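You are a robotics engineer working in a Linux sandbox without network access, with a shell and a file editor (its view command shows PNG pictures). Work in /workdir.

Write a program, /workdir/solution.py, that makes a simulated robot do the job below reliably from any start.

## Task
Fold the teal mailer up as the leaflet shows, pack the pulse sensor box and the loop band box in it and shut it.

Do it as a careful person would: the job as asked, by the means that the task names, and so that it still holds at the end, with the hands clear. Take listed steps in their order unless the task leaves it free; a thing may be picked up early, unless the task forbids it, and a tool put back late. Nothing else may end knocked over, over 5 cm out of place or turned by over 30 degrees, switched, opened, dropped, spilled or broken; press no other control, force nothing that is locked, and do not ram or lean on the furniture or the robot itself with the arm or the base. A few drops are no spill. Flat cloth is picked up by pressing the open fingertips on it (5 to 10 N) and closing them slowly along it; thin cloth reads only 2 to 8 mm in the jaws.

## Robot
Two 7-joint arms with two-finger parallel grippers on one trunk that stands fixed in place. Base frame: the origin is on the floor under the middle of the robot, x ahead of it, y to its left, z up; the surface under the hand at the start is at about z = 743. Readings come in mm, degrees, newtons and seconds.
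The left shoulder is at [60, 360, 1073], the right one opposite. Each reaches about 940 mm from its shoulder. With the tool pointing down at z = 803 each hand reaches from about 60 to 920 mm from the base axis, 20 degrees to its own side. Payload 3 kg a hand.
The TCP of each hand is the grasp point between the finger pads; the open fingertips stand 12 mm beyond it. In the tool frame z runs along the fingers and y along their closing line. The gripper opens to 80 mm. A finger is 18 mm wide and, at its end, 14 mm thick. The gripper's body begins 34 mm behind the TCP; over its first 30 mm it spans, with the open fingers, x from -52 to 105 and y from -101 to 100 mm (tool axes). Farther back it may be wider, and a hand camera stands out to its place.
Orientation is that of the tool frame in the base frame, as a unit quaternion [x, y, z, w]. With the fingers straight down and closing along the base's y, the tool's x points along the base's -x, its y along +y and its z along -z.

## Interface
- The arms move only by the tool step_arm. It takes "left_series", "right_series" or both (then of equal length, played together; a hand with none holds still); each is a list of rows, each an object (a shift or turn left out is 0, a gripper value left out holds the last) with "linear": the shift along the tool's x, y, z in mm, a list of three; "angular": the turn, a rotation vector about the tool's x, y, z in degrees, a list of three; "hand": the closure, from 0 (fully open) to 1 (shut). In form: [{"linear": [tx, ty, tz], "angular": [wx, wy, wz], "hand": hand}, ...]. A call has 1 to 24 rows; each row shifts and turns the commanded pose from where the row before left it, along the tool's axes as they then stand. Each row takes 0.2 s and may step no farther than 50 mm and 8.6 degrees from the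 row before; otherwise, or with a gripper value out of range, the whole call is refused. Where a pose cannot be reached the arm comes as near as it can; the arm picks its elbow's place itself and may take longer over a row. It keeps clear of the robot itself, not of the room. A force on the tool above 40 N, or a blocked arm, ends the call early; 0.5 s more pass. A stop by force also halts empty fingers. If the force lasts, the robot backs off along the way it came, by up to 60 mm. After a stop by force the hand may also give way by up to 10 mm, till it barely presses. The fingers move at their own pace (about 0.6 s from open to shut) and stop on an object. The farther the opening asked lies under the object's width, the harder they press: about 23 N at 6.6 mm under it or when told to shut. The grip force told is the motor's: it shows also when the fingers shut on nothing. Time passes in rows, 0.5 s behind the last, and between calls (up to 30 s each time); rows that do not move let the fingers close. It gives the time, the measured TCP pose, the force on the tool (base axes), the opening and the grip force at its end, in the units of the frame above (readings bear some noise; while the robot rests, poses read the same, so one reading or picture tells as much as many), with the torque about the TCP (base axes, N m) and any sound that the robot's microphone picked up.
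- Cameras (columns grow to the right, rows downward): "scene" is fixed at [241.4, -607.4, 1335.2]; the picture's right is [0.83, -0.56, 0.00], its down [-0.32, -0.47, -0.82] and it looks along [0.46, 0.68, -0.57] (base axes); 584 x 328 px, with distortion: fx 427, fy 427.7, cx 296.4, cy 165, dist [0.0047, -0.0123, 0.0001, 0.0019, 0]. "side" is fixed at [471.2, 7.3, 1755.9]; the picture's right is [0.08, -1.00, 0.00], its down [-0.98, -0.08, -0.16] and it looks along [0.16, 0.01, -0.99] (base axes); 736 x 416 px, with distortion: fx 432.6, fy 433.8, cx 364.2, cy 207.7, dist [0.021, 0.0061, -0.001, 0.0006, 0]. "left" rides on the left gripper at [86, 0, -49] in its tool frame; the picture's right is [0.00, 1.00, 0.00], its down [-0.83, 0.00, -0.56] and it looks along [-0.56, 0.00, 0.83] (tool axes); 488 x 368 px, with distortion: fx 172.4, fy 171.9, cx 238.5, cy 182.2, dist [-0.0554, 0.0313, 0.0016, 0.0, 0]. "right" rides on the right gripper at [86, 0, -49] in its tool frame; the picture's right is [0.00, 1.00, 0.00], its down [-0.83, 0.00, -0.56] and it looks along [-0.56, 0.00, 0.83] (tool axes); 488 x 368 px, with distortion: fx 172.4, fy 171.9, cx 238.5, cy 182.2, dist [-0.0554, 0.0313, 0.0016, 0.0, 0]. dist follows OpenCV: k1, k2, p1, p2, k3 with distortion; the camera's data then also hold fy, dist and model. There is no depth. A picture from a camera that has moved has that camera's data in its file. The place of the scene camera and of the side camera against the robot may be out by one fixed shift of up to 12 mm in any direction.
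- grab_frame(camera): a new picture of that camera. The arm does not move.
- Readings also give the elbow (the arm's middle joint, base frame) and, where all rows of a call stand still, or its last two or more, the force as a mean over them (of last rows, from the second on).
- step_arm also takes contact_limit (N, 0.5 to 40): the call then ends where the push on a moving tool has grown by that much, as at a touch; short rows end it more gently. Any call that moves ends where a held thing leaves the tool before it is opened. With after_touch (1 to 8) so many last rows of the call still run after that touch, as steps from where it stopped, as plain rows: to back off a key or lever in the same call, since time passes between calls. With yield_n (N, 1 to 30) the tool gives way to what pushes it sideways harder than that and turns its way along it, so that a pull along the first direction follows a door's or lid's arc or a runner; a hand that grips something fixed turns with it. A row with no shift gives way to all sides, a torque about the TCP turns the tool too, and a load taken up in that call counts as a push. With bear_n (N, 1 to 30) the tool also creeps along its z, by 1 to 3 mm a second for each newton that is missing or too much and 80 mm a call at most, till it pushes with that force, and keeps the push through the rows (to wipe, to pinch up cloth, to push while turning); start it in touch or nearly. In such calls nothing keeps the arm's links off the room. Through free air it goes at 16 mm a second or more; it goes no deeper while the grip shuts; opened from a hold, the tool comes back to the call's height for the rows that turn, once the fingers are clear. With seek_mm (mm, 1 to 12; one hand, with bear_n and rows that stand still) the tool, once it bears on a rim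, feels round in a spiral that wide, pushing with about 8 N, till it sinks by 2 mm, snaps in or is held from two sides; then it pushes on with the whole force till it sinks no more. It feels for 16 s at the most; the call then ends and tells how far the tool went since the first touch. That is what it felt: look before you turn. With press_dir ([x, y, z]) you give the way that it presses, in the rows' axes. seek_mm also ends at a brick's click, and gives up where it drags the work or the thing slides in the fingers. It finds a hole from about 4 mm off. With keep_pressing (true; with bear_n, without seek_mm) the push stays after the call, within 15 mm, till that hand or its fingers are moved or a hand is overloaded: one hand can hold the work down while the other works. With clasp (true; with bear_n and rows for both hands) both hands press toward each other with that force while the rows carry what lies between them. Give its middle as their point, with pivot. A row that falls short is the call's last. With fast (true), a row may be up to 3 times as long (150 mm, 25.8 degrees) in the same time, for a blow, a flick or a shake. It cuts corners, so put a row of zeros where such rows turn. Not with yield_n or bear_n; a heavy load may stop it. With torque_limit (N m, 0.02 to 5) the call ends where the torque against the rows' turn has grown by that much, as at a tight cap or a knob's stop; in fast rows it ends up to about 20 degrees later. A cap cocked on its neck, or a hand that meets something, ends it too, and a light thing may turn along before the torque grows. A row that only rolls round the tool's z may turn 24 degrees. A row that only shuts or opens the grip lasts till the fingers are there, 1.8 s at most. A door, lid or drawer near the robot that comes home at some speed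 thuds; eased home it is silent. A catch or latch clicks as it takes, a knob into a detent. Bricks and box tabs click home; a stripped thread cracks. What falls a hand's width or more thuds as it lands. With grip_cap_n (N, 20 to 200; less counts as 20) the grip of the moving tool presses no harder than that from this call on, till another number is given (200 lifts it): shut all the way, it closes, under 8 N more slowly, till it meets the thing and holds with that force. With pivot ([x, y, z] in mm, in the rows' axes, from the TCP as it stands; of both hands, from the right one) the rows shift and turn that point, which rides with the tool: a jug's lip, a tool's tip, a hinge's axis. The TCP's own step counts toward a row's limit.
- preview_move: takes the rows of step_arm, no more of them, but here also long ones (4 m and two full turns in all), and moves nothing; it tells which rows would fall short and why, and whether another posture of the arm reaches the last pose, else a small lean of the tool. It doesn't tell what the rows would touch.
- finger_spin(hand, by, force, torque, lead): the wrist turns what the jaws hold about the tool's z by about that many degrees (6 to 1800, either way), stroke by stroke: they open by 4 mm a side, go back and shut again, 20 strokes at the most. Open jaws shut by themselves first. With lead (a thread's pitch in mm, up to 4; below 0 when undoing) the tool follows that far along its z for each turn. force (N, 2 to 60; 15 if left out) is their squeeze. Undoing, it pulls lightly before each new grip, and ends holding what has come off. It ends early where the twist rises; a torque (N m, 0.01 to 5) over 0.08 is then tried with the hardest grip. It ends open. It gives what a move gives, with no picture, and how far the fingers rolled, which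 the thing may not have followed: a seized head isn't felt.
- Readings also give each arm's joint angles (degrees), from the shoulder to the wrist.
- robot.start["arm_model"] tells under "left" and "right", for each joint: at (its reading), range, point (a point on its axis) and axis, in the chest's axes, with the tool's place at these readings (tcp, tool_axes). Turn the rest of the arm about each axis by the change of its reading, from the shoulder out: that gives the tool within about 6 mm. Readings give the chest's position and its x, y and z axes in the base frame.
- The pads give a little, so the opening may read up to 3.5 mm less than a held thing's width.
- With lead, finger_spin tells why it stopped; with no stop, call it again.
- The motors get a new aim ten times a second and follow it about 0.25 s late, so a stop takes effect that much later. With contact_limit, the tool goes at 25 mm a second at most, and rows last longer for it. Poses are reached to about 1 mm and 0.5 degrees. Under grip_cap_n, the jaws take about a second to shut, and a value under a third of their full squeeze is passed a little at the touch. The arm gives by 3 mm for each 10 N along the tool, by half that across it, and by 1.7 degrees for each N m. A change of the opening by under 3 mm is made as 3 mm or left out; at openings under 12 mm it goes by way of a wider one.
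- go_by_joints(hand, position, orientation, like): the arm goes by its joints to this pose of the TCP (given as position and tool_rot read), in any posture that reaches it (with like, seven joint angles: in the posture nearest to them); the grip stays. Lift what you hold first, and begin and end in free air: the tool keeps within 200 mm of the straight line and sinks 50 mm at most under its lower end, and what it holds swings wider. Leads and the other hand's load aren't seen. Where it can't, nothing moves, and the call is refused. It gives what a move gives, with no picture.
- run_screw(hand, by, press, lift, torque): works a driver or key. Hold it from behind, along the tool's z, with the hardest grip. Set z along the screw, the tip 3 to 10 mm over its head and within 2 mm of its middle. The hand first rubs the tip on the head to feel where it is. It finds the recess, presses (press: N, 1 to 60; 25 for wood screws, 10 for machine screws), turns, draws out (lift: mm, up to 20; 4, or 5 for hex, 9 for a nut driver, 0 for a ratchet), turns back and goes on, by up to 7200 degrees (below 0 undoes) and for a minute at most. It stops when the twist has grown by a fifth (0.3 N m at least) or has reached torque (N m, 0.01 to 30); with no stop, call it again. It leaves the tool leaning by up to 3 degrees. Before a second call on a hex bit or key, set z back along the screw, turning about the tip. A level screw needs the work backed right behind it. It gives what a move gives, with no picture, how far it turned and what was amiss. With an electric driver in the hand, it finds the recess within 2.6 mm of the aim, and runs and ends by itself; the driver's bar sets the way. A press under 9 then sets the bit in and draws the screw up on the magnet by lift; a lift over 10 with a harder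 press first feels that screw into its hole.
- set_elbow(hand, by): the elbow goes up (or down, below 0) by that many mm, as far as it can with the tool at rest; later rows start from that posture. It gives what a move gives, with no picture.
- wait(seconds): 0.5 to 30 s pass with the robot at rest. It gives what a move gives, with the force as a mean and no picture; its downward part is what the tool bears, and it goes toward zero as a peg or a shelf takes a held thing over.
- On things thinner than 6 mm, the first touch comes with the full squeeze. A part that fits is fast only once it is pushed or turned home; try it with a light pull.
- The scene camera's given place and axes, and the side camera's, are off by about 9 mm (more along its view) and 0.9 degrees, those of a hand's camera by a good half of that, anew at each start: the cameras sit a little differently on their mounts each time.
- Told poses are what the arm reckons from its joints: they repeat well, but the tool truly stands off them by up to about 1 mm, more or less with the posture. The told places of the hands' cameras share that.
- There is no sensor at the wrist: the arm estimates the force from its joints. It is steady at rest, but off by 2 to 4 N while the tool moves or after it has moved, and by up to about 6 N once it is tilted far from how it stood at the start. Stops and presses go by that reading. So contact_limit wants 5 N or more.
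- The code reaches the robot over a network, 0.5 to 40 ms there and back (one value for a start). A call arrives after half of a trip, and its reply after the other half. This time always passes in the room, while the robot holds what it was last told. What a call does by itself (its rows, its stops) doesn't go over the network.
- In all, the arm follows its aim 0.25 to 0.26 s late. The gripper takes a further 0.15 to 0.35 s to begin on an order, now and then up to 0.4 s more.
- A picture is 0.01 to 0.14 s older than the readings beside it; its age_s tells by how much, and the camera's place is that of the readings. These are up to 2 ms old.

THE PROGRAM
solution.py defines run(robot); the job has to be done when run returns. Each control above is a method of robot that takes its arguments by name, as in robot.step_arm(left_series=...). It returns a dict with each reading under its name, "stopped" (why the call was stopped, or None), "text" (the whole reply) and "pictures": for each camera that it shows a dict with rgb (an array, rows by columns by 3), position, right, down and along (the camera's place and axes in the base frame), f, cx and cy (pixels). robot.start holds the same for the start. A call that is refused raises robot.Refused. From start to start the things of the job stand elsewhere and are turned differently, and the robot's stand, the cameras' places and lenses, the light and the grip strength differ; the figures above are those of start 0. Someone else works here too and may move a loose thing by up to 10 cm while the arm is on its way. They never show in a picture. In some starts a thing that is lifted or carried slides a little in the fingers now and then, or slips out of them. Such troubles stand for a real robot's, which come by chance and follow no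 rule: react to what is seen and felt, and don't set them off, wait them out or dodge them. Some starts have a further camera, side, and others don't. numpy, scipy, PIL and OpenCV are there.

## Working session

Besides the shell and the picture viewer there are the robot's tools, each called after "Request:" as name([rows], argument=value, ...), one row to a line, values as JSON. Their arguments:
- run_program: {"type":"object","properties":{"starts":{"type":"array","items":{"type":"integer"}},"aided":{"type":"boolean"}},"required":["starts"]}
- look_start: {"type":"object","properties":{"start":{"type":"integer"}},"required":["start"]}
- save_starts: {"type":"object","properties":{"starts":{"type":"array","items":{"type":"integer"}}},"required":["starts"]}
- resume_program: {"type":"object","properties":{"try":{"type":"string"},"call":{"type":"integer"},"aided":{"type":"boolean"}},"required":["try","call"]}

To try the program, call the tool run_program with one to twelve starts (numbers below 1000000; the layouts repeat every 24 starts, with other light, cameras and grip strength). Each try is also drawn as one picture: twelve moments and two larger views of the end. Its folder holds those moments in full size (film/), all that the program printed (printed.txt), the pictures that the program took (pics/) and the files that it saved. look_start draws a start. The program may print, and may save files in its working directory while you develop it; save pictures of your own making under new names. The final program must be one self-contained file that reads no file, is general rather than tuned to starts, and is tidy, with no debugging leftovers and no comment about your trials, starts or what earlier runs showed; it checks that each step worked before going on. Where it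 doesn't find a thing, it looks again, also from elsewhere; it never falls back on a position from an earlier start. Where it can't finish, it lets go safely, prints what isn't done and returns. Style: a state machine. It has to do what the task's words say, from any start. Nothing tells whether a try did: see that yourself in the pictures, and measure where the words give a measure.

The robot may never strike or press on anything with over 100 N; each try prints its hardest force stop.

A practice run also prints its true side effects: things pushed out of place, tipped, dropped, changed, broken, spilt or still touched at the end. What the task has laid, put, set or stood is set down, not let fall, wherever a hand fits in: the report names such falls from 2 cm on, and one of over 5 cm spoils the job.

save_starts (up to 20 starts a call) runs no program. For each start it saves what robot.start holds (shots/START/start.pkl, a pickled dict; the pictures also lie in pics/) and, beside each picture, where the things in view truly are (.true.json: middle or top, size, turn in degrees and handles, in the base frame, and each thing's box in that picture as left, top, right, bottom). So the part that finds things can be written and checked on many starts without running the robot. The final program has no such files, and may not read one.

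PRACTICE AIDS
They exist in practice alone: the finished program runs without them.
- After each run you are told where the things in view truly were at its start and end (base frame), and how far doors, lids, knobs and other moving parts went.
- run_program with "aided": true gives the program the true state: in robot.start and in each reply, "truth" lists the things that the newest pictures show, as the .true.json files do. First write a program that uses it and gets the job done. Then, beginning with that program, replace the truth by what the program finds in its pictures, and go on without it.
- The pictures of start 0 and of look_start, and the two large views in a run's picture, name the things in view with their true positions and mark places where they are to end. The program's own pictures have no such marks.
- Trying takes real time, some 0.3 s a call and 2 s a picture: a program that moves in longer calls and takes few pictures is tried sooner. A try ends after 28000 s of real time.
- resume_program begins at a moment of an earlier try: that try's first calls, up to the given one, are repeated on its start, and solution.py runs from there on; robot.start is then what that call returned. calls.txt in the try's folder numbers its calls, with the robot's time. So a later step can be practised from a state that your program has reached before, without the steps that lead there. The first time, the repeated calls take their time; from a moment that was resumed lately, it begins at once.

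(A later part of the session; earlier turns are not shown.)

```bash
cd /workdir && sed -n 1,470p dev/job.py
```

```text
MIDDLE = np.array([0, 45, 0.])  # the flat blank lies within BLANK_RADIUS of this point
BLANK_RADIUS = 245
DRAG_SPOTS = [((-193, 0), (193, 0)), ((0, -87), (0, 255)), ((-120, -85), (110, 182)), ((120, -85), (-110, 182))]
LIFT_SPOT = np.array([81, 248, 0.])  # where the far end of the flat blank is lifted
HEEL = (-HALF_FINGER, 0, TIP)   # the lowest corner of a fingertip when the camera leans upward
TOE = (HALF_FINGER, 0, TIP)     # the same when it leans downward
SET_TIME = 25                   # seconds for which an over-bent crease is held
OTHER = {'left': 'right', 'right': 'left'}
SHOULDERS = {'left': np.array([60, 360]), 'right': np.array([60, -360])}
LOOKOUTS = [(700, 190, 260, 180), (600, 280, 280, 255), (640, 170, 330, 200), (700, 430, 280, 180)]
SIDE_PARTS = ('outer wall', 'wall top', 'inner wall')
LID_PARTS = ('lid', 'tuck flap', 'left lid wing', 'right lid wing')


def both(angles):
    return {f'{hand} {name}': angle for name, angle in angles.items() for hand in HANDS}


def reach_to(hand, place):
    return np.linalg.norm(place[:2] - SHOULDERS[hand])


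def pad(finger, opening):
    """The lower edge of a finger's pad; finger is its side along the tool's y."""
    return 0, finger * opening / 2, TIP


def nail(finger, opening):
    """The lower edge of a finger's back."""
    return 0, finger * (opening / 2 + FINGER), TIP


class Job:
    """The states of the job. Each looks whether its goal is reached and then names the next
    state; otherwise it works toward the goal and names itself, so that the work is checked."""

    def __init__(self, robot):
        self.robot = robot
        self.arms = Arms(robot)
        self.go, self.fly = self.arms.go, self.arms.fly
        self.room = Frame(0, 0, 740)
        self.frame = None
        self.angles = dict.fromkeys(CREASES, 0.)
        self.meant = {}     # the angles that the work since the last look should have left
        self.loose = CREASES
        self.edge = None
        self.ends = np.array([-700, 700])   # y of the table's right and left end, where the room's walls are
        self.boxes = {}
        self.mounts = {hand: np.zeros(6) for hand in HANDS}
        self.views, self.seen_at = [], None
        self.latched = set()

    # Places and postures

    def edge_x(self, y):
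        return self.edge[0] + self.edge[1] * y

    def depth_of(self, place):
        """How far a place lies behind the table's edge."""
        return place[0] - self.edge_x(place[1])

    def edge_frame(self, depth, y):
        """A frame that is square to the table's edge, this far behind it."""
        return Frame(self.edge_x(y) + depth, y, self.room.origin[2], -90 - np.degrees(np.arctan(self.edge[1])))

    def off_walls(self, y, gap):
        return np.clip(y, *(self.ends + [gap, -gap]))

    def work_frame(self, y=-70):
        """The place for the work, with room for the wrists at both sides. On a far table it lies nearer
        to the edge, and turned to the right for as long as the right hand has to reach the flat tuck flap."""
        y = self.off_walls(y, 540)
        reach = reach_to('right', self.edge_frame(85, y).world(LIFT_SPOT))
        depth, turn = (np.interp(reach, (795, 845, 905), values) for values in ((85, 65, 30), (0, 8, 11)))
        if self.angles['back wall'] > 20:
            depth, turn = max(depth, 50), 0
        frame = self.edge_frame(depth, y)
        return Frame(*frame.origin, frame.yaw - turn)

    def each(self, path, hands=HANDS, frame=None):
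        """A path of the right hand, for that hand, mirrored for the left one, or both."""
        path = [path] if isinstance(path, Pose) else path
        return {hand: [pose if hand == 'right' else mirrored(frame or self.frame, pose) for pose in path]
                for hand in hands}

    def hand_for(self, box):
        return 'left' if box.frame.origin[1] > self.frame.world(MIDDLE)[1] else 'right'

    def above(self, hand, place, w, opening=None):
        """A hand over a place on the table, leaning toward its shoulder, or away from the folded mailer if that is near."""
        u, v, _ = self.frame.local(place)
        if self.latched and abs(u) < 220:
            return {hand: self.frame.pose([u, v, w + 4], tool(90 + 90 * SIDE[hand], 45 * SIDE[hand], 0), opening=opening)}
        R = tool(180, np.interp(reach_to(hand, place), (780, 880), (12, 25)), heading(SHOULDERS[hand] - place[:2]))
        return {hand: self.room.pose([*place[:2], w], R, opening=opening)}

    def rise(self, height, hands=HANDS):
        self.go({hand: self.arms.shifted(hand, [0, 0, max(0, height - self.room.local(self.arms.aim[hand].p)[2])])
                 for hand in hands})

    def beside(self, place, R, hands=HANDS):
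        """Open hands at either side of the work place."""
        frame = Frame(*self.work_frame(np.clip(self.frame.origin[1], -170, 30)).origin, -90)
        return self.each(frame.pose(place, R, opening=WIDE), hands, frame)

    def stand_by(self, hands=HANDS):
        self.fly(self.beside([260, -40, 130], tool(-120, 20, 0), hands))
        for hand in hands:
            self.arms.unwind(hand)

    def retreat(self):
        """Let go and get the hands clear, as far as they can, after a step has gone wrong."""
        with suppress(Trouble, self.robot.Refused):
            self.fly({hand: self.arms.shifted(hand, opening=min(WIDE, self.arms.opening(hand) + 15)) for hand in HANDS})
            self.go({hand: self.arms.shifted(hand, -60 * self.arms.aim[hand].R[:, 2]) for hand in HANDS}, speed=60)
        with suppress(Trouble, self.robot.Refused):
            self.rise(160)

    # Seeing

    def view(self, hand):
        return View(self.robot.grab_frame(camera=hand)['pictures'][hand],
                    self.arms.pose(hand), self.arms.opening(hand), self.mounts[hand])

    def look_down(self, x, y, w, camera):
        """Pictures of the table from high above."""
        self.rise(w)
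        self.fly({hand: self.room.pose([x, -side * y, w], tool(-side * camera, 28, 180 - side * camera), opening=WIDE)
                  for hand, side in SIDE.items()})
        self.arms.wait(0.5)
        return [self.view(hand) for hand in HANDS]

    def look_across(self, v=-100, w=160):
        """Pictures of the work place from its left and its right."""
        self.stand_by()
        self.fly(self.beside([215, v, w], tool(176, 72, -4)))
        self.arms.wait(0.5)
        return [self.view(hand) for hand in HANDS]

    def look(self):
        """Find the mailer and the angles of its creases anew."""
        if self.seen_at == self.arms.reply['clock']:
            return
        for v, w in ((-100, 160), (-50, 200)):
            self.views = self.look_across(v, w)
            mailer = Mailer(self.frame, self.angles).followed(self.views, self.meant, self.loose)
            self.say(f'see {mailer.agreement(self.views):.2f}', mailer)
            if mailer.agreement(self.views) > 0.45:
                self.frame, self.angles, self.meant = mailer.frame, mailer.angles, {}
                self.seen_at = self.arms.reply['clock']
                return
        raise Trouble('the mailer cannot be made out')

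    def see_box(self, name, views):
        boxes = [fit_box(view, name, self.room.origin[2]) for view in views]
        boxes = [box for box in boxes if box and box.misfit < 0.06]
        if not boxes:
            return None
        self.boxes[name] = min(boxes, key=lambda box: box.misfit)
        return self.boxes[name]

    def find_box(self, name):
        """Look for a box where it was last seen, and then all over the table."""
        if name in self.boxes:
            hand = self.hand_for(self.boxes[name])
            self.stand_by([hand])
            self.fly(self.above(hand, self.boxes[name].frame.origin, 140))
            if self.see_box(name, [self.view(hand)]):
                return self.boxes[name]
        for lookout in LOOKOUTS:
            if self.see_box(name, self.look_down(*lookout)):
                self.fly(self.beside([260, -40, 260], tool(-90)))
                return self.boxes[name]
        raise Trouble(f'the {name} is nowhere to be seen')

    def approach_box(self, hand, name, poses):
        """Go to the poses over a box, and follow it if it has been moved meanwhile."""
        for _ in range(3):
            aimed = self.boxes[name]
            self.fly({hand: [poses(aimed, gap)[hand] for gap in (70, 25)]})
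            box = self.see_box(name, [self.view(hand)])
            if box and np.linalg.norm(box.frame.origin - aimed.frame.origin) < 12:
                return box
            self.rise(150, [hand])
            if not self.see_box(name, [self.view(hand)]):
                break
        raise Trouble(f'the {name} is no longer where it was')

    def lies_inside(self, name, middle=0, reach=88):
        """Whether a box shows in the mailer, within reach of this u."""
        inside = self.frame.world(np.mgrid[middle - reach:middle + reach + 1:2, -52:53:2, 20:21].T[0])
        return max(view.sample(box_colour(view, name), inside).mean() for view in self.views) > 0.03

    # Holding

    def hold_flap(self, hand, u, opening, depth):
        """Press a flat side flap down with both fingertips."""
        def press(w):
            return self.frame.pose([u, 0, w], tool(180, 38, 0), HEEL, opening)
        self.fly(self.each([self.frame.pose([230, 0, 70], tool(180, 38, 0), HEEL, opening), press(30), press(8)], [hand]))
        self.go(self.each(press(-depth), [hand]), speed=8)

    def hold_floor(self, hand, u, twist, depth):
        """Press the floor down; twisted, the hand's body also props both walls from inside."""
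        def press(w, twist=0, v=0):
            return self.frame.pose([u, v, w], tool(-90 - twist), opening=WIDE)
        self.fly(self.each([press(90, v=-40), press(75), press(9), press(8, twist)], [hand]))
        self.go(self.each(press(-depth, twist), [hand]), speed=8)

    def hold_side(self, hand):
        """Take a finished side wall between the fingers and press it on the table."""
        def clamp(w, opening):
            return self.frame.pose([95, -34, w], tool(-90, 14, -90), opening=opening)
        self.stand_by([hand])
        self.fly(self.each([clamp(85, 40), clamp(34, 40), clamp(34, 0)], [hand]))
        self.go(self.each(clamp(27, 0), [hand]), speed=10)

    def pick_box(self, hand, name):
        """Take a box by the top of its long sides, a little toward the camera from its middle."""
        def grasp(box, gap):
            return {hand: box.frame.pose([-8, 0, box.size[2] + gap], tool(180), opening=WIDE)}
        box = self.approach_box(hand, name, grasp)
        self.go(grasp(box, 12))
        self.go(grasp(box, -4), speed=50)
        if self.arms.lag(hand)[2] > 2.5:
            raise Trouble(f'a finger came down on the {name}')
        self.go(grasp(box, -10), speed=50)
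        self.arms.grip(hand, box.size[1] - 5)
        self.arms.wait(0.5)
        self.rise(box.size[2] + 20, [hand])

    def holds(self, hand):
        return self.arms.reply[hand + '_grip_force'] > 4

    def shift_box(self, hand, name, spot):
        """Press lightly on a box and slide it to a spot."""
        def over(box, gap, opening=WIDE):
            return self.above(hand, box.frame.origin, box.size[2] + gap, opening)
        box = self.approach_box(hand, name, over)
        self.fly(over(box, 25, 0))
        self.fly(over(box, 8, 0), speed=50)
        self.arms.feel_down(hand, 15)
        self.say('on box')
        self.go({hand: self.arms.shifted(hand, spot - box.frame.origin)}, speed=40)
        self.say('slid')
        self.rise(140, [hand])
        self.fly({hand: self.arms.shifted(hand, opening=WIDE)})
        self.see_box(name, [self.view(hand)])

    # Getting ready

    def survey(self):
        """Find the flat blank and the boxes, and measure the table and the cameras' mounts on the blank."""
        mounts = list(self.mounts.values())
        for lookouts in (LOOKOUTS[:2], LOOKOUTS[1:]):
            for mount in mounts:
                mount[:] = 0
            views = [view for lookout in lookouts for view in self.look_down(*lookout)]
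            blank = Mailer(Frame(630, -60, 740), self.angles).sought(views, 304, 176)
            blank = blank.refined(views, (8, 6, 4, 4, 3, 2, 1.5), mounts=mounts)
            if blank.agreement(views) < 0.5:
                continue
            self.frame, self.room = blank.frame, Frame(0, 0, blank.frame.origin[2])
            self.edge = table_edge(views, self.room.origin[2])
            self.ends = np.array([table_end(views, self.edge_frame(85, 0), side) for side in (1, -1)])
            for name in BOXES:
                self.see_box(name, views)
            self.views = self.look_across()
            blank = blank.refined(views + self.views, (4, 3, 2, 1.5, 1, 1), mounts=mounts)
            self.say(f'see {blank.agreement(views):.2f} {blank.agreement(self.views):.2f}', blank)
            if min(blank.agreement(views), blank.agreement(self.views)) > 0.5:
                self.frame, self.room = blank.frame, Frame(0, 0, blank.frame.origin[2])
                self.arms.table, self.seen_at = self.room.origin[2], self.arms.reply['clock']
                return 'clear_space'
        raise Trouble('the flat mailer cannot be made out')

    def clear_space(self):
        """Slide the boxes aside if they lie where the blank or the hands have to go."""
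        start, end = self.frame.world(MIDDLE), self.work_frame().world(MIDDLE)
        for name in BOXES:
            box = self.boxes.get(name) or self.find_box(name)
            if min(np.linalg.norm(p - box.frame.origin) for p in np.linspace(start, end, 9)) > BLANK_RADIUS + 110:
                continue
            hand = self.hand_for(box)
            side = SIDE[hand]
            y = (max(-side * start[1], -side * end[1]) + BLANK_RADIUS + 130) * -side
            spot = self.edge_frame(110, self.off_walls(y, 135)).origin
            if np.linalg.norm(spot - box.frame.origin) > 40:
                self.stand_by([hand])
                self.shift_box(hand, name, spot)
                return 'clear_space'
        return 'arrange'

    def plan_drag(self):
        """Spots to press on and the frames to drag the blank through."""
        now, goal = self.frame, self.work_frame()
        wanted = wrap(goal.yaw - now.yaw)
        stage = goal.world(MIDDLE) + [35, 0, 0]
        plans = []
        for pair in DRAG_SPOTS[:1 if self.angles['back wall'] > 8 else None]:
            spots = sorted((np.append(spot, 0.) for spot in pair), key=lambda spot: -now.world(spot)[1])
            slant = heading(now.R @ (spots[0] - spots[1])) - 90
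            turn = np.clip(slant + wanted, -42, 42) - slant
            route = [Frame(*(stage - rot([0, 0, 1], yaw) @ MIDDLE), yaw)
                     for yaw in now.yaw + np.linspace(0, turn, 2 + int(abs(turn) / 10))]
            if abs(wanted) < 15:
                route = []
            if pair is DRAG_SPOTS[0] and abs(turn - wanted) < 1:
                route.append(goal)
            inside = min(map(self.depth_of, now.world(spots)))
            if route:
                plans.append((abs(turn - wanted) + 3 * max(0, abs(slant) - 48) + 5 * max(0, 22 - inside)
                              + 3 * max(0, now.world(spots)[:, 0].max() - 735) - 10 * (route[-1] is goal), spots, route))
        return min(plans, key=lambda plan: plan[0])[1:]

    def drag(self, spots, route):
        """Press on two spots of the blank and slide it through the frames of a route."""
        def posture(hand, spot):
            if max(reach_to(hand, frame.world(spot)) for frame in (self.frame, *route)) > 760:
                return tool(180, 20, 180), TOE
            return tool(SIDE[hand] * 115, 20, -SIDE[hand] * 65), HEEL

        def poses(frames, w):
            return {hand: [self.room.pose([*frame.world(spot)[:2], w], *posture(hand, spot), 10) for frame in frames]
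                    for hand, spot in zip(HANDS, spots)}

        self.fly(poses([self.frame], 50))
        self.fly(poses([self.frame], 9), speed=100)
        self.go(poses([self.frame], 0), speed=8)
        self.say('pressed')
        self.go(poses(route, 0), speed=40)
        self.frame = route[-1]
        self.rise(80)

    def lies_square(self, slack=1):
        goal = self.work_frame()
        u, v, _ = goal.local(self.frame.origin)
        return max(abs(u) / 30, abs(v) / 7, abs(wrap(self.frame.yaw - goal.yaw)) / 3) < slack

    def arrange(self):
        """Lay the blank square, with its front wall partly over the table's edge."""
        self.look()
        if self.lies_square():
            return 'raise_back'
        self.drag(*self.plan_drag())
        return 'arrange'

    # Front and back walls

    def behind_lid(self, angle, out=0):
        """The right hand's outer finger under the side edge of the tuck flap."""
        place = place_on('back wall', {'back wall': angle}, LIFT_SPOT + (out, 0, 0))
        swing = np.interp(reach_to('right', self.frame.world(place)), (760, 830), (0, -24))
        return self.frame.pose(place, tool(swing - 90, 55, swing), (HALF_FINGER, -WIDE / 2, TIP - 20), WIDE)

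    def raise_back(self):
        """Tip the blank over the table's edge to get a finger under its far end, and lift that."""
        def seesaw(w):
            v = -min(108, self.depth_of(self.frame.world([-35, 0, 0])) + 24)
            return self.frame.pose([-35, v, w], tool(-90), HEEL, 0)

        def scoop(angle, swing):
            """The lower finger swung out about the upper one, which the tuck flap rises against."""
            p, R, _ = self.behind_lid(angle)
            swung = R @ rot([1, 0, 0], swing)
            return Pose(p + (R - swung) @ pad(1, WIDE), swung, WIDE)

        self.look()
        if self.angles['back wall'] > 20:
            return 'raise_front'
        if not self.lies_square(2):
            return 'arrange'
        self.meant = {'back wall': 29, 'lid': 0}
        self.stand_by()
        self.fly({'left': [seesaw(60), seesaw(8)], 'right': [scoop(30, 32), scoop(12, 32)]})
        self.go({'left': seesaw(-4.5)}, speed=4)
        self.say('tilted')
        self.go({'right': [scoop(12, swing) for swing in between(32, 0, 4)]}, turn=25)
        self.go({'left': seesaw(8)}, speed=10)
        self.rise(60, ['left'])
        self.hold_floor('left', 42, 0, 0)
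        self.say('held')
        self.go({'right': self.behind_lid(30)}, speed=40)
        self.go({'right': [self.behind_lid(a) for a in between(30, 80, 5)]}, speed=50)
        self.say('up')
        self.go({'right': [self.behind_lid(a) for a in between(80, 28, 5)] + [self.behind_lid(28, 90)]}, speed=120)
        self.rise(170)
        return 'raise_back'

    def raise_front(self):
        """Take the overhanging front wall loosely between the fingers and turn it up."""
        def fork(angle, opening, r=49):
            return self.frame.pose([20, -WALL_V - r * cos(angle), 1.5 + r * sin(angle)],
                                   tool(0, min(60, 70 - angle), -90), (0, 0, 0), opening)

        self.look()
        if self.angles['front wall'] > 35:
            return 'crease_front'
        if not self.lies_square(2.5):
            return 'arrange'
        self.meant = {'front wall': 46}
        self.hold_flap('left', 132, 60, 1.5)
        self.stand_by(['right'])
        self.fly({'right': [self.frame.pose([60, -150, 90], tool(0, 20, -90), opening=30), fork(0, 30, 90)]})
        self.go({'right': fork(0, 30)}, speed=60)
        self.go({'right': [fork(5, 22), fork(10, 13), fork(20, 13)]}, speed=30)
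        self.go({'right': [fork(a, 13) for a in between(20, 105, 8)]}, speed=100)
        self.say('turned')
        self.go({'right': [fork(a, 24) for a in between(105, 55, 4)] + [fork(60, 24, 100)]}, speed=100)
        self.rise(60)
        return 'raise_front'

    def press_crease(self, push):
        """Over-bend a wall and hold it there, so that it springs back to upright."""
        self.go({'right': [push(142), push(149)]}, speed=12)
        self.go({'right': [push(155), push(161)]}, speed=1.3)
        self.arms.wait(SET_TIME)
        self.say('held')

    def crease_front(self):
        def push(angle):
            return self.frame.pose(place_on('front wall', {'front wall': angle}, (20, -WALL_V - 50, 0)),
                                   tool(0), nail(-1, 0), 0)

        self.look()
        if self.angles['front wall'] > 83:
            return 'crease_back'
        self.meant = {'front wall': 91, **both({'front ear': -21})}
        self.hold_flap('left', 186, 72, 3)
        self.stand_by(['right'])
        self.fly({'right': [self.frame.pose([20, -118, w], tool(0), nail(-1, 0), 0) for w in (90, 30)]})
        self.go({'right': [push(a) for a in np.linspace(50, 135, 6)]}, speed=80)
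        self.press_crease(push)
        self.go({'right': [push(a) for a in between(160, 80, 4)]}, speed=100)
        self.rise(110)
        return 'crease_front'

    def crease_back(self):
        def push(angle, r=50):
            u, aside, away = (np.interp(angle, (90, 112, 135), values) for values in
                              ((72, 66, 53), (55, 55, 0), (0, 20, 20)))
            return self.frame.pose(place_on('back wall', {'back wall': angle}, (u, WALL_V + r, 0)),
                                   rot([1, 0, 0], -away) @ tool(-90, aside, 0), (HALF_FINGER, -WIDE / 2 - FINGER, TIP))

        self.look()
        if self.angles['back wall'] > 83:
            return 'bend_ears'
        self.meant = {'back wall': 91, **both({'back ear': -21})}
        self.hold_flap('left', 186, 72, 3)
        self.stand_by(['right'])
        start = self.angles['back wall'] - 7
        self.fly({'right': [self.behind_lid(start + 20, 110), self.behind_lid(start, 40), self.behind_lid(start)]})
        self.go({'right': [self.behind_lid(a) for a in between(start, 85, 7)]
                 + [push(a, 162) for a in np.linspace(95, 135, 6)]}, speed=100)
        self.go({'right': push(135)}, speed=50)
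        self.say('slid')
        self.press_crease(push)
        self.go({'right': [push(135), self.frame.pose([35, 150, 70], tool(-90, 15, 0))]}, speed=80)
        self.go({'right': self.frame.pose([270, 150, 110], tool(-90, 15, 0))})
        self.rise(110)
        return 'crease_back'

    # Ears

    def ears_under(self, angle):
        """The hands on whose side an ear is not yet bent this far."""
        self.look()
        return [hand for hand in HANDS if min(self.angles[hand + ear] for ear in EARS) < angle]

    def bend_ears(self):
```

```bash
cd /workdir && sed -n 470,870p dev/job.py; cat dev/far.py
```

```text
    def bend_ears(self):
        """Sweep the ears of one side inward, one after the other."""
        def poke(end, u, v):
            return self.frame.pose([u, end * v, 42], tool(180, 68, 0), (HALF_FINGER, -end * FINGER, TIP), 0)

        worker = self.ears_under(22)[:1]
        if not worker:
            return 'crease_ears'
        self.meant = {'front wall': 85, **{worker[0] + ear: 38 for ear in EARS}}
        helper = OTHER[worker[0]]
        self.stand_by([helper])
        self.hold_floor(helper, 5, 26, 1.5)
        for end in (-1, 1):
            self.fly(self.each([poke(end, 175, 102), poke(end, 129, 102)], worker))
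            self.say('beside')
            arc = [poke(end, EAR_U + 38 * cos(a), WALL_V - 38 * sin(a)) for a in range(0, 81, 20)]
            self.go(self.each(arc, worker), speed=35)
            self.go(self.each(poke(end, 175, 22), worker), speed=100)
            self.say('free')
        self.go(self.each([self.frame.pose([5, v, w], tool(-90 - twist))
                           for v, w, twist in ((0, 8, 26), (0, 9, 0), (-20, 30, 0), (-35, 100, 0))], [helper]))
        self.rise(100)
        return 'bend_ears'

    def crease_ears(self):
        """Over-bend both ears of one side, then set the walls upright again."""
        def push(u, opening, w=36):
            return self.frame.pose([u, 0, w], tool(180, 69, 0), opening=opening)

        def nudge(end, u, v):
            return self.frame.pose([u, end * v, 36], tool(180 + end * 15, 69, end * 15), pad(end, WIDE), WIDE)

        worker = self.ears_under(70)[:1]
        if not worker:
            return 'raise_sides'
        self.meant = {'front wall': 91, **{worker[0] + ear: 85 for ear in EARS}}
        self.hold_flap(OTHER[worker[0]], 186, 72, 1.5)
        self.fly(self.each([push(170, WIDE, 70), push(150, WIDE)], worker))
        self.go(self.each([push(128, WIDE), push(128, 60), push(120, 60), push(120, 44), push(95, 44)], worker), speed=40)
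        self.go(self.each(push(68, 44), worker), speed=25)
        self.say('pushed')
        self.arms.wait(SET_TIME)
        self.go(self.each([push(68, 32), push(78, 32), push(78, 18), push(110, 18)], worker), speed=25)
        self.say('back')
        for end in (-1, 1):
            self.fly(self.each([nudge(end, 122, 68), nudge(end, 86, 68)], worker))
            self.go(self.each([nudge(end, 86, 55), nudge(end, 86, 64), nudge(end, 122, 64)], worker), speed=30)
        self.go(self.each(push(170, WIDE, 70), worker))
        self.rise(70)
        return 'crease_ears'

    # Side walls

    def overhang_sides(self):
        """Push the flat side flaps by their far edges, till their front part is over the table's edge."""
        def behind(frame, v, w):
            return self.each(frame.pose([205, v, w], tool(180, 42, 0), (-HALF_FINGER, -FINGER, TIP), 0), frame=frame)
        goal = self.edge_frame(12, self.frame.origin[1])
        self.fly(behind(self.frame, 62, 60))
        self.fly(behind(self.frame, 62, 6))
        self.go(behind(self.frame, 60, 0.6), speed=6)
        self.go(behind(self.frame, 50, 0.6), speed=15)
        self.go(behind(goal, 50, 0.6), speed=30)
        self.go(behind(goal, 56, 6), speed=30)
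        self.frame = goal
        self.rise(60)

    def raise_sides(self):
        """Squeeze the side flaps by their ends, carry the mailer back onto the table and bend them up."""
        def edge(angle, r, v=-35, up=0):
            return self.frame.pose([SIDE_U + r * cos(angle), v, r * sin(angle) - 6 + up], tool(-90, 12, 0), nail(1, 0), 0)

        self.look()
        if min(self.angles[hand + ' outer wall'] for hand in HANDS) > 10:
            return 'roll_sides'
        if self.depth_of(self.frame.origin) > 20:
            self.overhang_sides()
            return 'raise_sides'
        self.meant = both({'outer wall': 18, 'wall top': 19, 'inner wall': 5})
        self.stand_by()
        self.fly(self.each([edge(0, 140, up=70), edge(0, 140, up=18)]))
        self.go(self.each(edge(0, 139)), speed=8)
        self.go(self.each(edge(0, 125)), speed=10)
        self.say('squeezed')
        self.go(self.each([edge(3, 125), edge(7, 124.5)]), speed=8)
        self.go(self.each(edge(9, 124, 45)), speed=40)
        self.say('carried')
        self.go(self.each([edge(a, r, 45) for a, r in ((15, 123), (30, 119), (50, 117), (72, 115))]), speed=30)
        self.say('raised')
        self.go(self.each([edge(a, 121, 45) for a in (60, 45, 30)] + [edge(30, 150, 45)]), speed=100)
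        return 'raise_sides'

    def roll_sides(self):
        """Stand the outer walls up and roll the inner walls over the ears."""
        def upright(angle, out=0):
            r = END_U - SIDE_U
            return self.frame.pose([SIDE_U + 3 + r * cos(angle) + out, 0, r * sin(angle) - 14],
                                   tool(-90), nail(1, WIDE), WIDE)

        def over(angle):
            angles = {'right outer wall': 90, 'right wall top': angle / 2, 'right inner wall': angle / 2}
            return self.frame.pose(place_on('right inner wall', angles, (INNER_U + 46, 0, 0)),
                                   tool(-90, angle / 5, 0), nail(1, WIDE))

        self.look()
        if len(self.latched) == 2:
            return 'pack'
        self.meant = {f'{hand} {part}': 90 for hand in HANDS if hand not in self.latched for part in SIDE_PARTS}
        self.stand_by()
        for hand in HANDS:
            rolled = self.latched or self.angles[hand + ' wall top'] + self.angles[hand + ' inner wall'] > 45
            if rolled and hand not in self.latched:
                self.roll_again(hand)
                return 'roll_sides'
        self.fly(self.each([upright(45, 50), upright(22, 15)]))
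        self.go(self.each([upright(a) for a in np.linspace(25, 90, 5)]), speed=70)
        self.say('=upright')
        self.go(self.each([over(25), over(50), over(75), self.astride(56, 64, 70, 22)]), speed=30)
        self.say('level')
        self.go(self.each(self.astride(56, 64, 70, 40), ['left']))
        for hand in ('right', 'left'):
            self.latch(hand)
        return 'roll_sides'

    def roll_again(self, hand):
        """Take a rolled side flap that has sprung back over its bend, stand it up and latch it."""
        def over_bend(angle, gap=0, opening=56):
            u, _, w = place_on('right outer wall', {'right outer wall': angle}, (TOP_U + 2 + gap, 0, 43))
            return self.astride(u, w, opening, 22 + 0.6 * (90 - angle))

        helper, start = OTHER[hand], self.angles[hand + ' outer wall']
        if helper in self.latched:
            self.hold_side(helper)
        self.fly(self.each([over_bend(start, 60, WIDE), over_bend(start, 25, WIDE)], [hand]))
        self.go(self.each([over_bend(start, 0, WIDE)] + [over_bend(a) for a in np.linspace(start, 90, 5)], [hand]), speed=25)
        self.say('stood')
        self.latch(hand)
        self.arms.grip(helper, 40)
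        self.rise(100)

    def astride(self, u, w, opening, lean=0):
        """The right hand over its side wall, with the inner finger's pad at this place."""
        return self.frame.pose([u, 0, w], tool(-90, lean, 0), pad(1, opening), opening)

    def note_latched(self, hand):
        """A latched side holds itself, its ears and both long walls square."""
        square = [name for name in self.loose if name not in LID_PARTS and not name.startswith(OTHER[hand])]
        self.latched.add(hand)
        self.angles.update(dict.fromkeys(square, 90))
        self.loose = [name for name in self.loose if name not in square]
        self.meant = {name: angle for name, angle in self.meant.items() if name not in square}

    def wall_is_home(self, hand):
        """Whether the side wall under a palm is as thin and as low as a latched one."""
        return self.arms.opening(hand) < 3 * CARD + 1 and self.frame.local(self.arms.pose(hand).p)[2] - TIP < 19.5

    def pinch_wall(self, hand):
        """Pinch a side wall shut. While its tabs jam on the floor, rock the hand so that it lifts the inner wall."""
        self.arms.grip(hand, 0)
        self.arms.wait(1)
        self.say('pinch')
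        for _ in range(6):
            gap = self.arms.opening(hand)
            if gap < 3 * CARD + 1:
                break
            for lean, opening in ((0, gap - 1), (-8, gap - 1), (-8, 0), (0, 0)):
                self.go(self.each(self.frame.pose([95, 0, 23], tool(-90, lean, 0), opening=opening), [hand]), turn=10)
            self.say('rocked')

    def latch(self, hand):
        """Pinch an inner wall upright and press the wall down with the palm, till its tabs click into their slots."""
        def move(speed, *poses):
            self.go(self.each([self.astride(*pose) for pose in poses], [hand]), speed, turn=15)

        def press(*pose):
            """The snap of the tabs may jolt the hand to a stop, which does no harm."""
            with suppress(Trouble):
                move(8, pose)

        clicks, home = self.arms.clicks, True
        move(12, (58, 55, 46, 10), (63, 36, 38, 3), (72, 22, 28), (77, 21, 23), (83, 22, 17), (90, 23, 10), (95, 23, 0))
        for depth in (9, 7, 6):
            self.pinch_wall(hand)
            self.arms.grip(hand, 7)
            press(91.5, depth, 7)
            home &= self.wall_is_home(hand)
            self.say(f"pressed {self.arms.reply[hand + '_force'][2]} {home}")
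            move(25, (91.5, 20, 7))
            if self.arms.clicks > clicks:
                break
        self.arms.grip(hand, 40)
        press(75, 7, 40)
        self.say('seated')
        if self.arms.clicks > clicks or home:
            self.note_latched(hand)
        self.go(self.each([self.astride(75, 30, 40), self.frame.pose([95, -25, 100], tool(-90))], [hand]))
        self.stand_by([hand])

    # Packing and shutting

    def pack(self):
        """Lay the boxes side by side in the mailer."""
        self.look()
        for hand, side in SIDE.items():
            if any(self.lies_inside(name, side * 85, 13) for name in BOXES):
                self.clear_wall(hand)
                return 'pack'
        waiting = [name for name in BOXES if not self.lies_inside(name)]
        if not waiting:
            return 'fold_wings'
        name = waiting[0]
        box = self.find_box(name)
        hand = self.hand_for(box)
        side, u = SIDE[hand], BERTHS[name]
        if reach_to(hand, box.frame.origin) > 770 or abs(self.frame.local(box.frame.origin)[0]) < 240:
            self.shift_box(hand, name, self.frame.world([side * 310, 10, 0]))
            return 'pack'

        def carry(u, v, bottom):
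            return self.frame.pose([u, v, bottom + box.size[2] - 10], tool(-90))

        self.pick_box(hand, name)
        try:
            for path, speed in (([carry(side * 250, -12, 18)], 200),
                                ([carry(side * 225, -12, 77), carry(u, -12, 77), carry(u, -5, 72)], 200),
                                ([carry(u, -3, max(CARD + 1, 29.5 - box.size[2]))], 60)):
                if not self.holds(hand):
                    raise Trouble(f'the {name} is not in the hand')
                self.say(f'carry {(self.robot.T[name]["centre"] - self.arms.pose(hand).p) @ self.arms.pose(hand).R // 1} {self.robot.T[name]["tilt"]}' if self.robot.T else 'carry')
                self.fly({hand: path}, speed)
        except Trouble:
            if self.holds(hand):
                self.rise(77 + box.size[2], [hand])
                self.fly({hand: [carry(side * 280, 10, bottom) for bottom in (77, 1)]}, 100)
            raise
        self.say('down')
        self.fly({hand: self.arms.shifted(hand, opening=box.size[1] + 8)})
        self.go({hand: carry(u, -15, 77)})
        return 'pack'

    def clear_wall(self, hand):
        """Slide a box in the mailer away from a side wall, where a wing of the lid has to go."""
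        def over(u, v, w):
            return self.frame.pose([u, v, w], tool(-90), opening=0)
        self.stand_by([hand])
        self.fly(self.each([over(68, -12, 90), over(68, -8, 62)], [hand]), speed=100)
        self.arms.feel_down(hand, 44)
        self.say('on box')
        self.go({hand: self.arms.shifted(hand, self.frame.R @ [-SIDE[hand] * 26, 4, 0])}, speed=25)
        self.rise(90, [hand])

    def fold_wings(self):
        """Sweep a wing of the lid forward and pinch it against the lid, so that it stays square."""
        def sweep(angle, r=43):
            place = place_on('right lid wing', {**self.angles, 'right lid wing': angle}, (WING_U + r, 170, 0))
            return self.frame.pose(place, tool(180, 80, 0), nail(-1, 40), 40)

        def pinch(u, gap, opening):
            return self.frame.pose(place_on('lid', self.angles, (u, 170, -gap)), tool(180, 80, 0), pad(1, opening), opening)

        self.look()
        worker = [hand for hand in HANDS if self.angles[hand + ' lid wing'] < 89][:1]
        if not worker:
            return 'shut_lid'
        self.meant = {worker[0] + ' lid wing': 101}
        helper = OTHER[worker[0]]
        self.hold_side(helper)
        self.fly(self.each([sweep(-8, 90), sweep(-12)], worker))
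        self.go(self.each([sweep(a) for a in between(0, 90, 6)] + [pinch(57, 9, 40)], worker), speed=30)
        self.say('in')
        self.go(self.each([pinch(57, 4, 25), pinch(57, 0, 9)], worker), speed=5)
        self.say('pinched')
        self.arms.wait(SET_TIME)
        self.go(self.each([pinch(57, 5, 40), pinch(57, 8, WIDE)], worker), speed=20)
        self.go(self.each(pinch(170, 8, WIDE), worker))
        self.arms.grip(helper, 40)
        self.rise(100)
        return 'fold_wings'

    def open_lid(self, tilt, tuck):
        """Bend a lid that has sprung half open back to upright, with a finger under its tuck flap."""
        def under(tilt, u=58, gap=14):
            place = place_on('tuck flap', {'back wall': 90, 'lid': tilt, 'tuck flap': tuck}, (u, TUCK_V + 32, gap))
            return self.frame.pose(place, tool(180, 80, 0), opening=0)

        self.meant = {'lid': 0, 'tuck flap': 0.7 * tuck}
        self.fly({'right': [under(tilt, 150, 24), under(tilt, 58, 24)]}, speed=120)
        self.go({'right': [under(a) for a in np.linspace(tilt, -36, 9)]}, speed=60)
        self.say('opened')
        self.arms.wait(5)
        self.go({'right': [under(a) for a in between(-36, 20, 6)] + [under(20, 170)]}, speed=80)
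        self.rise(110)

    def bend_tuck(self, tilt, tuck):
        """Take a tuck flap that leans backward loosely between the fingers and bend it forward."""
        def fork(angle, reach, opening):
            place = place_on('tuck flap', {**self.angles, 'tuck flap': angle}, (0, TUCK_V + reach, CARD / 2))
            return self.frame.pose(place, tool(0, tilt + angle, -90), opening=opening)

        self.meant = {'tuck flap': 20}
        self.fly({'right': [fork(tuck, 80, 40), fork(tuck, 18, 40), fork(tuck, 18, 13)]}, speed=120)
        self.go({'right': [fork(a, 18, 13) for a in between(tuck, 62, 6)]}, turn=25)
        self.say('bent')
        self.go({'right': [fork(40, 18, 13), fork(20, 18, 40), fork(20, 80, 40)]}, speed=60, turn=25)
        self.rise(110)

    def shut_lid(self):
        """Bend the tuck flap, lead it in behind the front wall and press the lid home."""
        def hold(w):
            return self.frame.pose([94, 0, w], tool(180, 65, 0), HEEL, 64)

        def folded(tilt, tuck=0):
            return {**self.angles, 'lid': tilt + 90 - self.angles['back wall'], 'tuck flap': tuck}

        def on_tuck(tilt, tuck, reach, opening, shift=(0, 0, 0)):
            place = place_on('tuck flap', folded(tilt, tuck), (-10, TUCK_V + reach, 0)) + shift
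            return self.frame.pose(place, tool(0, max(0, tilt - 43), -90), pad(1, opening), opening)

        def on_edge(more_tilt, bend, press):
            return on_tuck(tilt + more_tilt, max(tuck, bend), END_V - TUCK_V, 64, (0, 6, -press))

        def on_lid(tilt):
            return self.frame.pose(place_on('lid', folded(tilt), (-10, TUCK_V - 35, 0)), tool(0), pad(-1, 60), 60)

        def press_home():
            self.go({'right': [on_lid(a) for a in (73, 80, 86, 95)]}, speed=15, turn=15)
            self.say('down')
            self.arms.wait(5)
            self.rise(150)

        self.look()
        tilt, tuck = self.angles['lid'] + self.angles['back wall'] - 90, self.angles['tuck flap']
        if tilt > 86 and tuck > 75:
            return 'done'
        self.meant = {'lid': 91, 'tuck flap': 88}
        self.fly(self.each([hold(85), hold(69)], ['left']))
        self.go(self.each(hold(60), ['left']), speed=8)
        self.stand_by(['right'])
        if tilt > 72 and tuck > 75:
            self.fly({'right': on_lid(45)}, speed=120)
            press_home()
            return 'shut_lid'
        if tilt > 25:
            self.open_lid(tilt, tuck)
            return 'shut_lid'
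        self.rise(270, ['right'])
        if tuck < -4:
            self.bend_tuck(tilt, tuck)
            return 'shut_lid'
        self.fly({'right': on_edge(0, 0, -20)})
        self.go({'right': on_edge(0, 0, 3)}, speed=15)
        self.go({'right': [on_edge(8, 4, 4), on_edge(3, 35, 7)]}, speed=12)
        self.say('edge')
        self.go({'right': [on_edge(2, 55, 3), on_edge(2, 72, 1), on_edge(3, 88, 1),
                           on_tuck(tilt + 5, 106, 48, 64)]}, speed=15)
        self.arms.grip('right', 46)
        self.say('corner')
        self.go({'right': [on_tuck(a, 109, reach, 46) for a, reach in
                           ((18, 41), (33, 37), (43, 36), (54, 36), (63, 36), (70, 36))]}, speed=30)
        self.say('in')
        press_home()
        return 'shut_lid'


# For each state, how often it may be entered and what it is for.
STATES = {
    'survey': (2, 'finding the mailer'),
    'clear_space': (10, 'making room'),
    'arrange': (16, 'laying the blank square'),
    'raise_back': (6, 'raising the back wall'),
    'raise_front': (5, 'raising the front wall'),
    'crease_front': (4, 'standing the front wall up'),
    'crease_back': (4, 'standing the back wall up'),
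    'bend_ears': (8, 'bending the ears'),
    'crease_ears': (7, 'folding the ears in'),
    'raise_sides': (8, 'raising the sides'),
    'roll_sides': (6, 'rolling the sides in'),
    'pack': (14, 'packing the boxes'),
    'fold_wings': (7, "folding the lid's wings"),
    'shut_lid': (9, 'shutting the lid'),
}


def run(robot):
    job, state, visits = Job(robot), 'survey', Counter()
    while state != 'done':
        visits[state] += 1
        if visits[state] > STATES[state][0]:
            names = list(STATES)
            job.retreat()
            print('Not done:', '; '.join(STATES[name][1] for name in names[names.index(state):]))
            return
        try:
            state = getattr(job, state)()
        except (Trouble, robot.Refused) as trouble:
            print(f'Trouble with {STATES[state][1]}: {trouble}')
            job.retreat()
    print('The mailer is folded, packed and shut.')
"""far.py [edge_x [slope [z]]]: kinematic run of the whole job with a perfect world; lists the moves whose wrist stretch is large"""
import sys,pickle,builtins,linecache
R_=lambda f:open('/workdir/dev/'+f).read()
SRC=''.join(l for l in (R_('core.py')+R_('model.py')+R_('eyes.py')+R_('job.py')).splitlines(True) if not l.strip().startswith('self.say('))
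exec(SRC); SRC=SRC.split('\n')
import os
m=pickle.load(open('/workdir/runs/089_start214/mem_arrange.pkl','rb')); M=m['job']; LIM=float(os.environ.get('LIM',690))
dx=float(sys.argv[1])-M['edge'][0] if sys.argv[1:] else 0
def stretch(h,p,R):
    d=(p-210*R[:,2]-[*SHOULDERS[h],1073])@R
    return np.hypot(d[2],np.hypot(*d[:2])-88)
OUT={}
class Fake:
    Refused=ValueError
    def __init__(s): s.P={h:list(m['aim'][h][:2]) for h in HANDS}; s.o={h:80 for h in HANDS}; s.t=0; s.start=s.reply()
    def reply(s):
        r=dict(text='',stopped=None,clock=s.t,heard='click')
        for h in HANDS: r.update({h+'_position':s.P[h][0],h+'_tool_rot':Rotation.from_matrix(s.P[h][1]).as_quat(),h+'_gripper_width':s.o[h],h+'_grip_force':20,h+'_joint angles':[0]*7})
        return r
    def wait(s,seconds): s.t+=seconds; return s.reply()
    def step_arm(s,**k):
        fr=sys._getframe()
        while not isinstance(fr.f_locals.get('self'),Job): fr=fr.f_back
        s.t+=1
        for h in HANDS:
            for r in k.get(h+'_series',[]):
                s.P[h]=[s.P[h][0]+s.P[h][1]@r['linear'],s.P[h][1]@rot(r['angular'],1)]; s.o[h]=80*(1-r.get('hand',1-s.o[h]/80))
                key=(state,fr.f_lineno,h); OUT[key]=max(OUT.get(key,(0,)),(round(stretch(h,*s.P[h])),*s.P[h][0].round().astype(int).tolist()))
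        return s.reply()
class J(Job):
    def view(s,h): return None
    def look(s):
        s.look_across(); s.angles={**s.angles,**s.meant}; s.meant={}
    def see_box(s,n,v): return s.boxes[n]
    def lies_inside(s,n,middle=0,reach=88): return not middle and n in s.packed
    def pick_box(s,h,n): Job.pick_box(s,h,n); s.packed.add(n)
    def shift_box(s,h,n,spot): Job.shift_box(s,h,n,spot); s.boxes[n].frame.origin[:]=spot
j=J(Fake()); vars(j).update(M); j.packed=set(); j.room=Frame(*j.room); j.frame=Frame(*j.frame); j.boxes={n:Box(Frame(*b[0]),*b[1:]) for n,b in j.boxes.items()}
j.edge=(j.edge[0]+dx,float(sys.argv[2]) if sys.argv[2:] else j.edge[1])
for f in [j.frame]+[b.frame for b in j.boxes.values()]: f.origin[0]+=dx
if sys.argv[3:]:
    for f in [j.frame,j.room]+[b.frame for b in j.boxes.values()]: f.origin[2]=float(sys.argv[3])
exec(os.environ.get('DO',''))
j.arms.table=j.room.origin[2]; state='arrange'; w=j.work_frame(); print('work',w.origin.round(),round(w.yaw),'depth',round(j.depth_of(w.origin))); n=0
while state!='done' and n<60: state=getattr(j,state)(); n+=1
for (st,l,h),v in OUT.items():
    if v[0]>LIM: print(st,h[0],v,SRC[l-1].strip().replace('self.','')[:70])
print(state,n)
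```

```bash
cd /workdir && LIM=685 python3 dev/far.py; for v in "50 6" "40 4" "38 0" "40 6"; do set -- $v; echo "== depth $1 turn $2"; LIM=695 DO="
def wf(self,y=-70):
    y=self.off_walls(y,540)
    a=self.angles['back wall']
    d,t=(30,11) if a<20 else ($1,$2) if a<83 else (50,0)
    f=self.edge_frame(d,y); return Frame(*f.origin,f.yaw-t)
J.work_frame=wf
J.lies_square=lambda s,k=1:Job.lies_square(s,1)
" python3 dev/far.py; done
```

```text
work [651. -70. 750.] -106 depth 31
arrange r (702, 872, -115, 814) fly(poses([frame], 50))
arrange r (708, 872, -115, 773) fly(poses([frame], 9), speed=100)
arrange r (710, 872, -115, 766) go(poses([frame], 0), speed=8)
arrange r (705, 868, -121, 764) go(poses(route, 0), speed=40)
raise_back r (697, 881, -205, 840) fly({'left': [seesaw(60), seesaw(8)], 'right': [scoop(30, 32), scoop(1
raise_back r (690, 881, -204, 837) go({'right': [scoop(12, swing) for swing in between(32, 0, 4)]}, turn=
crease_back r (709, 918, -152, 850) fly({'right': [behind_lid(start + 20, 110), behind_lid(start, 40), beh
crease_back r (701, 911, -151, 864) go({'right': [behind_lid(a) for a in between(start, 85, 7)]
crease_back r (687, 705, -73, 797) go({'right': push(135)}, speed=50)
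crease_back r (686, 703, -73, 795) go({'right': [push(142), push(149)]}, speed=12)
crease_back r (687, 816, -122, 832) go({'right': [push(135), frame.pose([35, 150, 70], tool(-90, 15, 0))]}
bend_ears l (705, 799, 62, 789) fly(each([poke(end, 175, 102), poke(end, 129, 102)], worker))
bend_ears l (698, 792, 63, 789) go(each(arc, worker), speed=35)
done 33
== depth 50 turn 6
work [650. -70. 750.] -106 depth 30
arrange r (702, 872, -115, 814) fly(poses([frame], 50))
arrange r (708, 872, -115, 773) fly(poses([frame], 9), speed=100)
arrange r (710, 872, -115, 766) go(poses([frame], 0), speed=8)
arrange r (705, 868, -121, 764) go(poses(route, 0), speed=40)
raise_back r (696, 880, -205, 840) fly({'left': [seesaw(60), seesaw(8)], 'right': [scoop(30, 32), scoop(1
bend_ears l (741, 821, 93, 789) fly(each([poke(end, 175, 102), poke(end, 129, 102)], worker))
bend_ears l (732, 806, 50, 789) go(each(arc, worker), speed=35)
crease_ears l (708, 731, 64, 790) fly(each([nudge(end, 122, 68), nudge(end, 86, 68)], worker))
crease_ears l (705, 727, 65, 790) go(each([nudge(end, 86, 55), nudge(end, 86, 64), nudge(end, 122, 64)],
done 33
== depth 40 turn 4
work [650. -70. 750.] -106 depth 30
arrange r (702, 872, -115, 814) fly(poses([frame], 50))
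arrange r (708, 872, -115, 773) fly(poses([frame], 9), speed=100)
arrange r (710, 872, -115, 766) go(poses([frame], 0), speed=8)
arrange r (705, 868, -121, 764) go(poses(route, 0), speed=40)
raise_back r (696, 880, -205, 840) fly({'left': [seesaw(60), seesaw(8)], 'right': [scoop(30, 32), scoop(1
bend_ears l (719, 805, 98, 789) fly(each([poke(end, 175, 102), poke(end, 129, 102)], worker))
bend_ears l (711, 792, 55, 789) go(each(arc, worker), speed=35)
done 33
== depth 38 turn 0
work [650. -70. 750.] -106 depth 30
arrange r (702, 872, -115, 814) fly(poses([frame], 50))
arrange r (708, 872, -115, 773) fly(poses([frame], 9), speed=100)
arrange r (710, 872, -115, 766) go(poses([frame], 0), speed=8)
arrange r (705, 868, -121, 764) go(poses(route, 0), speed=40)
raise_back r (696, 880, -205, 840) fly({'left': [seesaw(60), seesaw(8)], 'right': [scoop(30, 32), scoop(1
crease_back r (697, 906, -152, 850) fly({'right': [behind_lid(start + 20, 110), behind_lid(start, 40), beh
done 33
== depth 40 turn 6
work [650. -70. 750.] -106 depth 30
arrange r (702, 872, -115, 814) fly(poses([frame], 50))
arrange r (708, 872, -115, 773) fly(poses([frame], 9), speed=100)
arrange r (710, 872, -115, 766) go(poses([frame], 0), speed=8)
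arrange r (705, 868, -121, 764) go(poses(route, 0), speed=40)
raise_back r (696, 880, -205, 840) fly({'left': [seesaw(60), seesaw(8)], 'right': [scoop(30, 32), scoop(1
bend_ears l (732, 811, 93, 789) fly(each([poke(end, 175, 102), poke(end, 129, 102)], worker))
bend_ears l (722, 796, 50, 789) go(each(arc, worker), speed=35)
crease_ears l (699, 721, 64, 790) fly(each([nudge(end, 122, 68), nudge(end, 86, 68)], worker))
done 33
```

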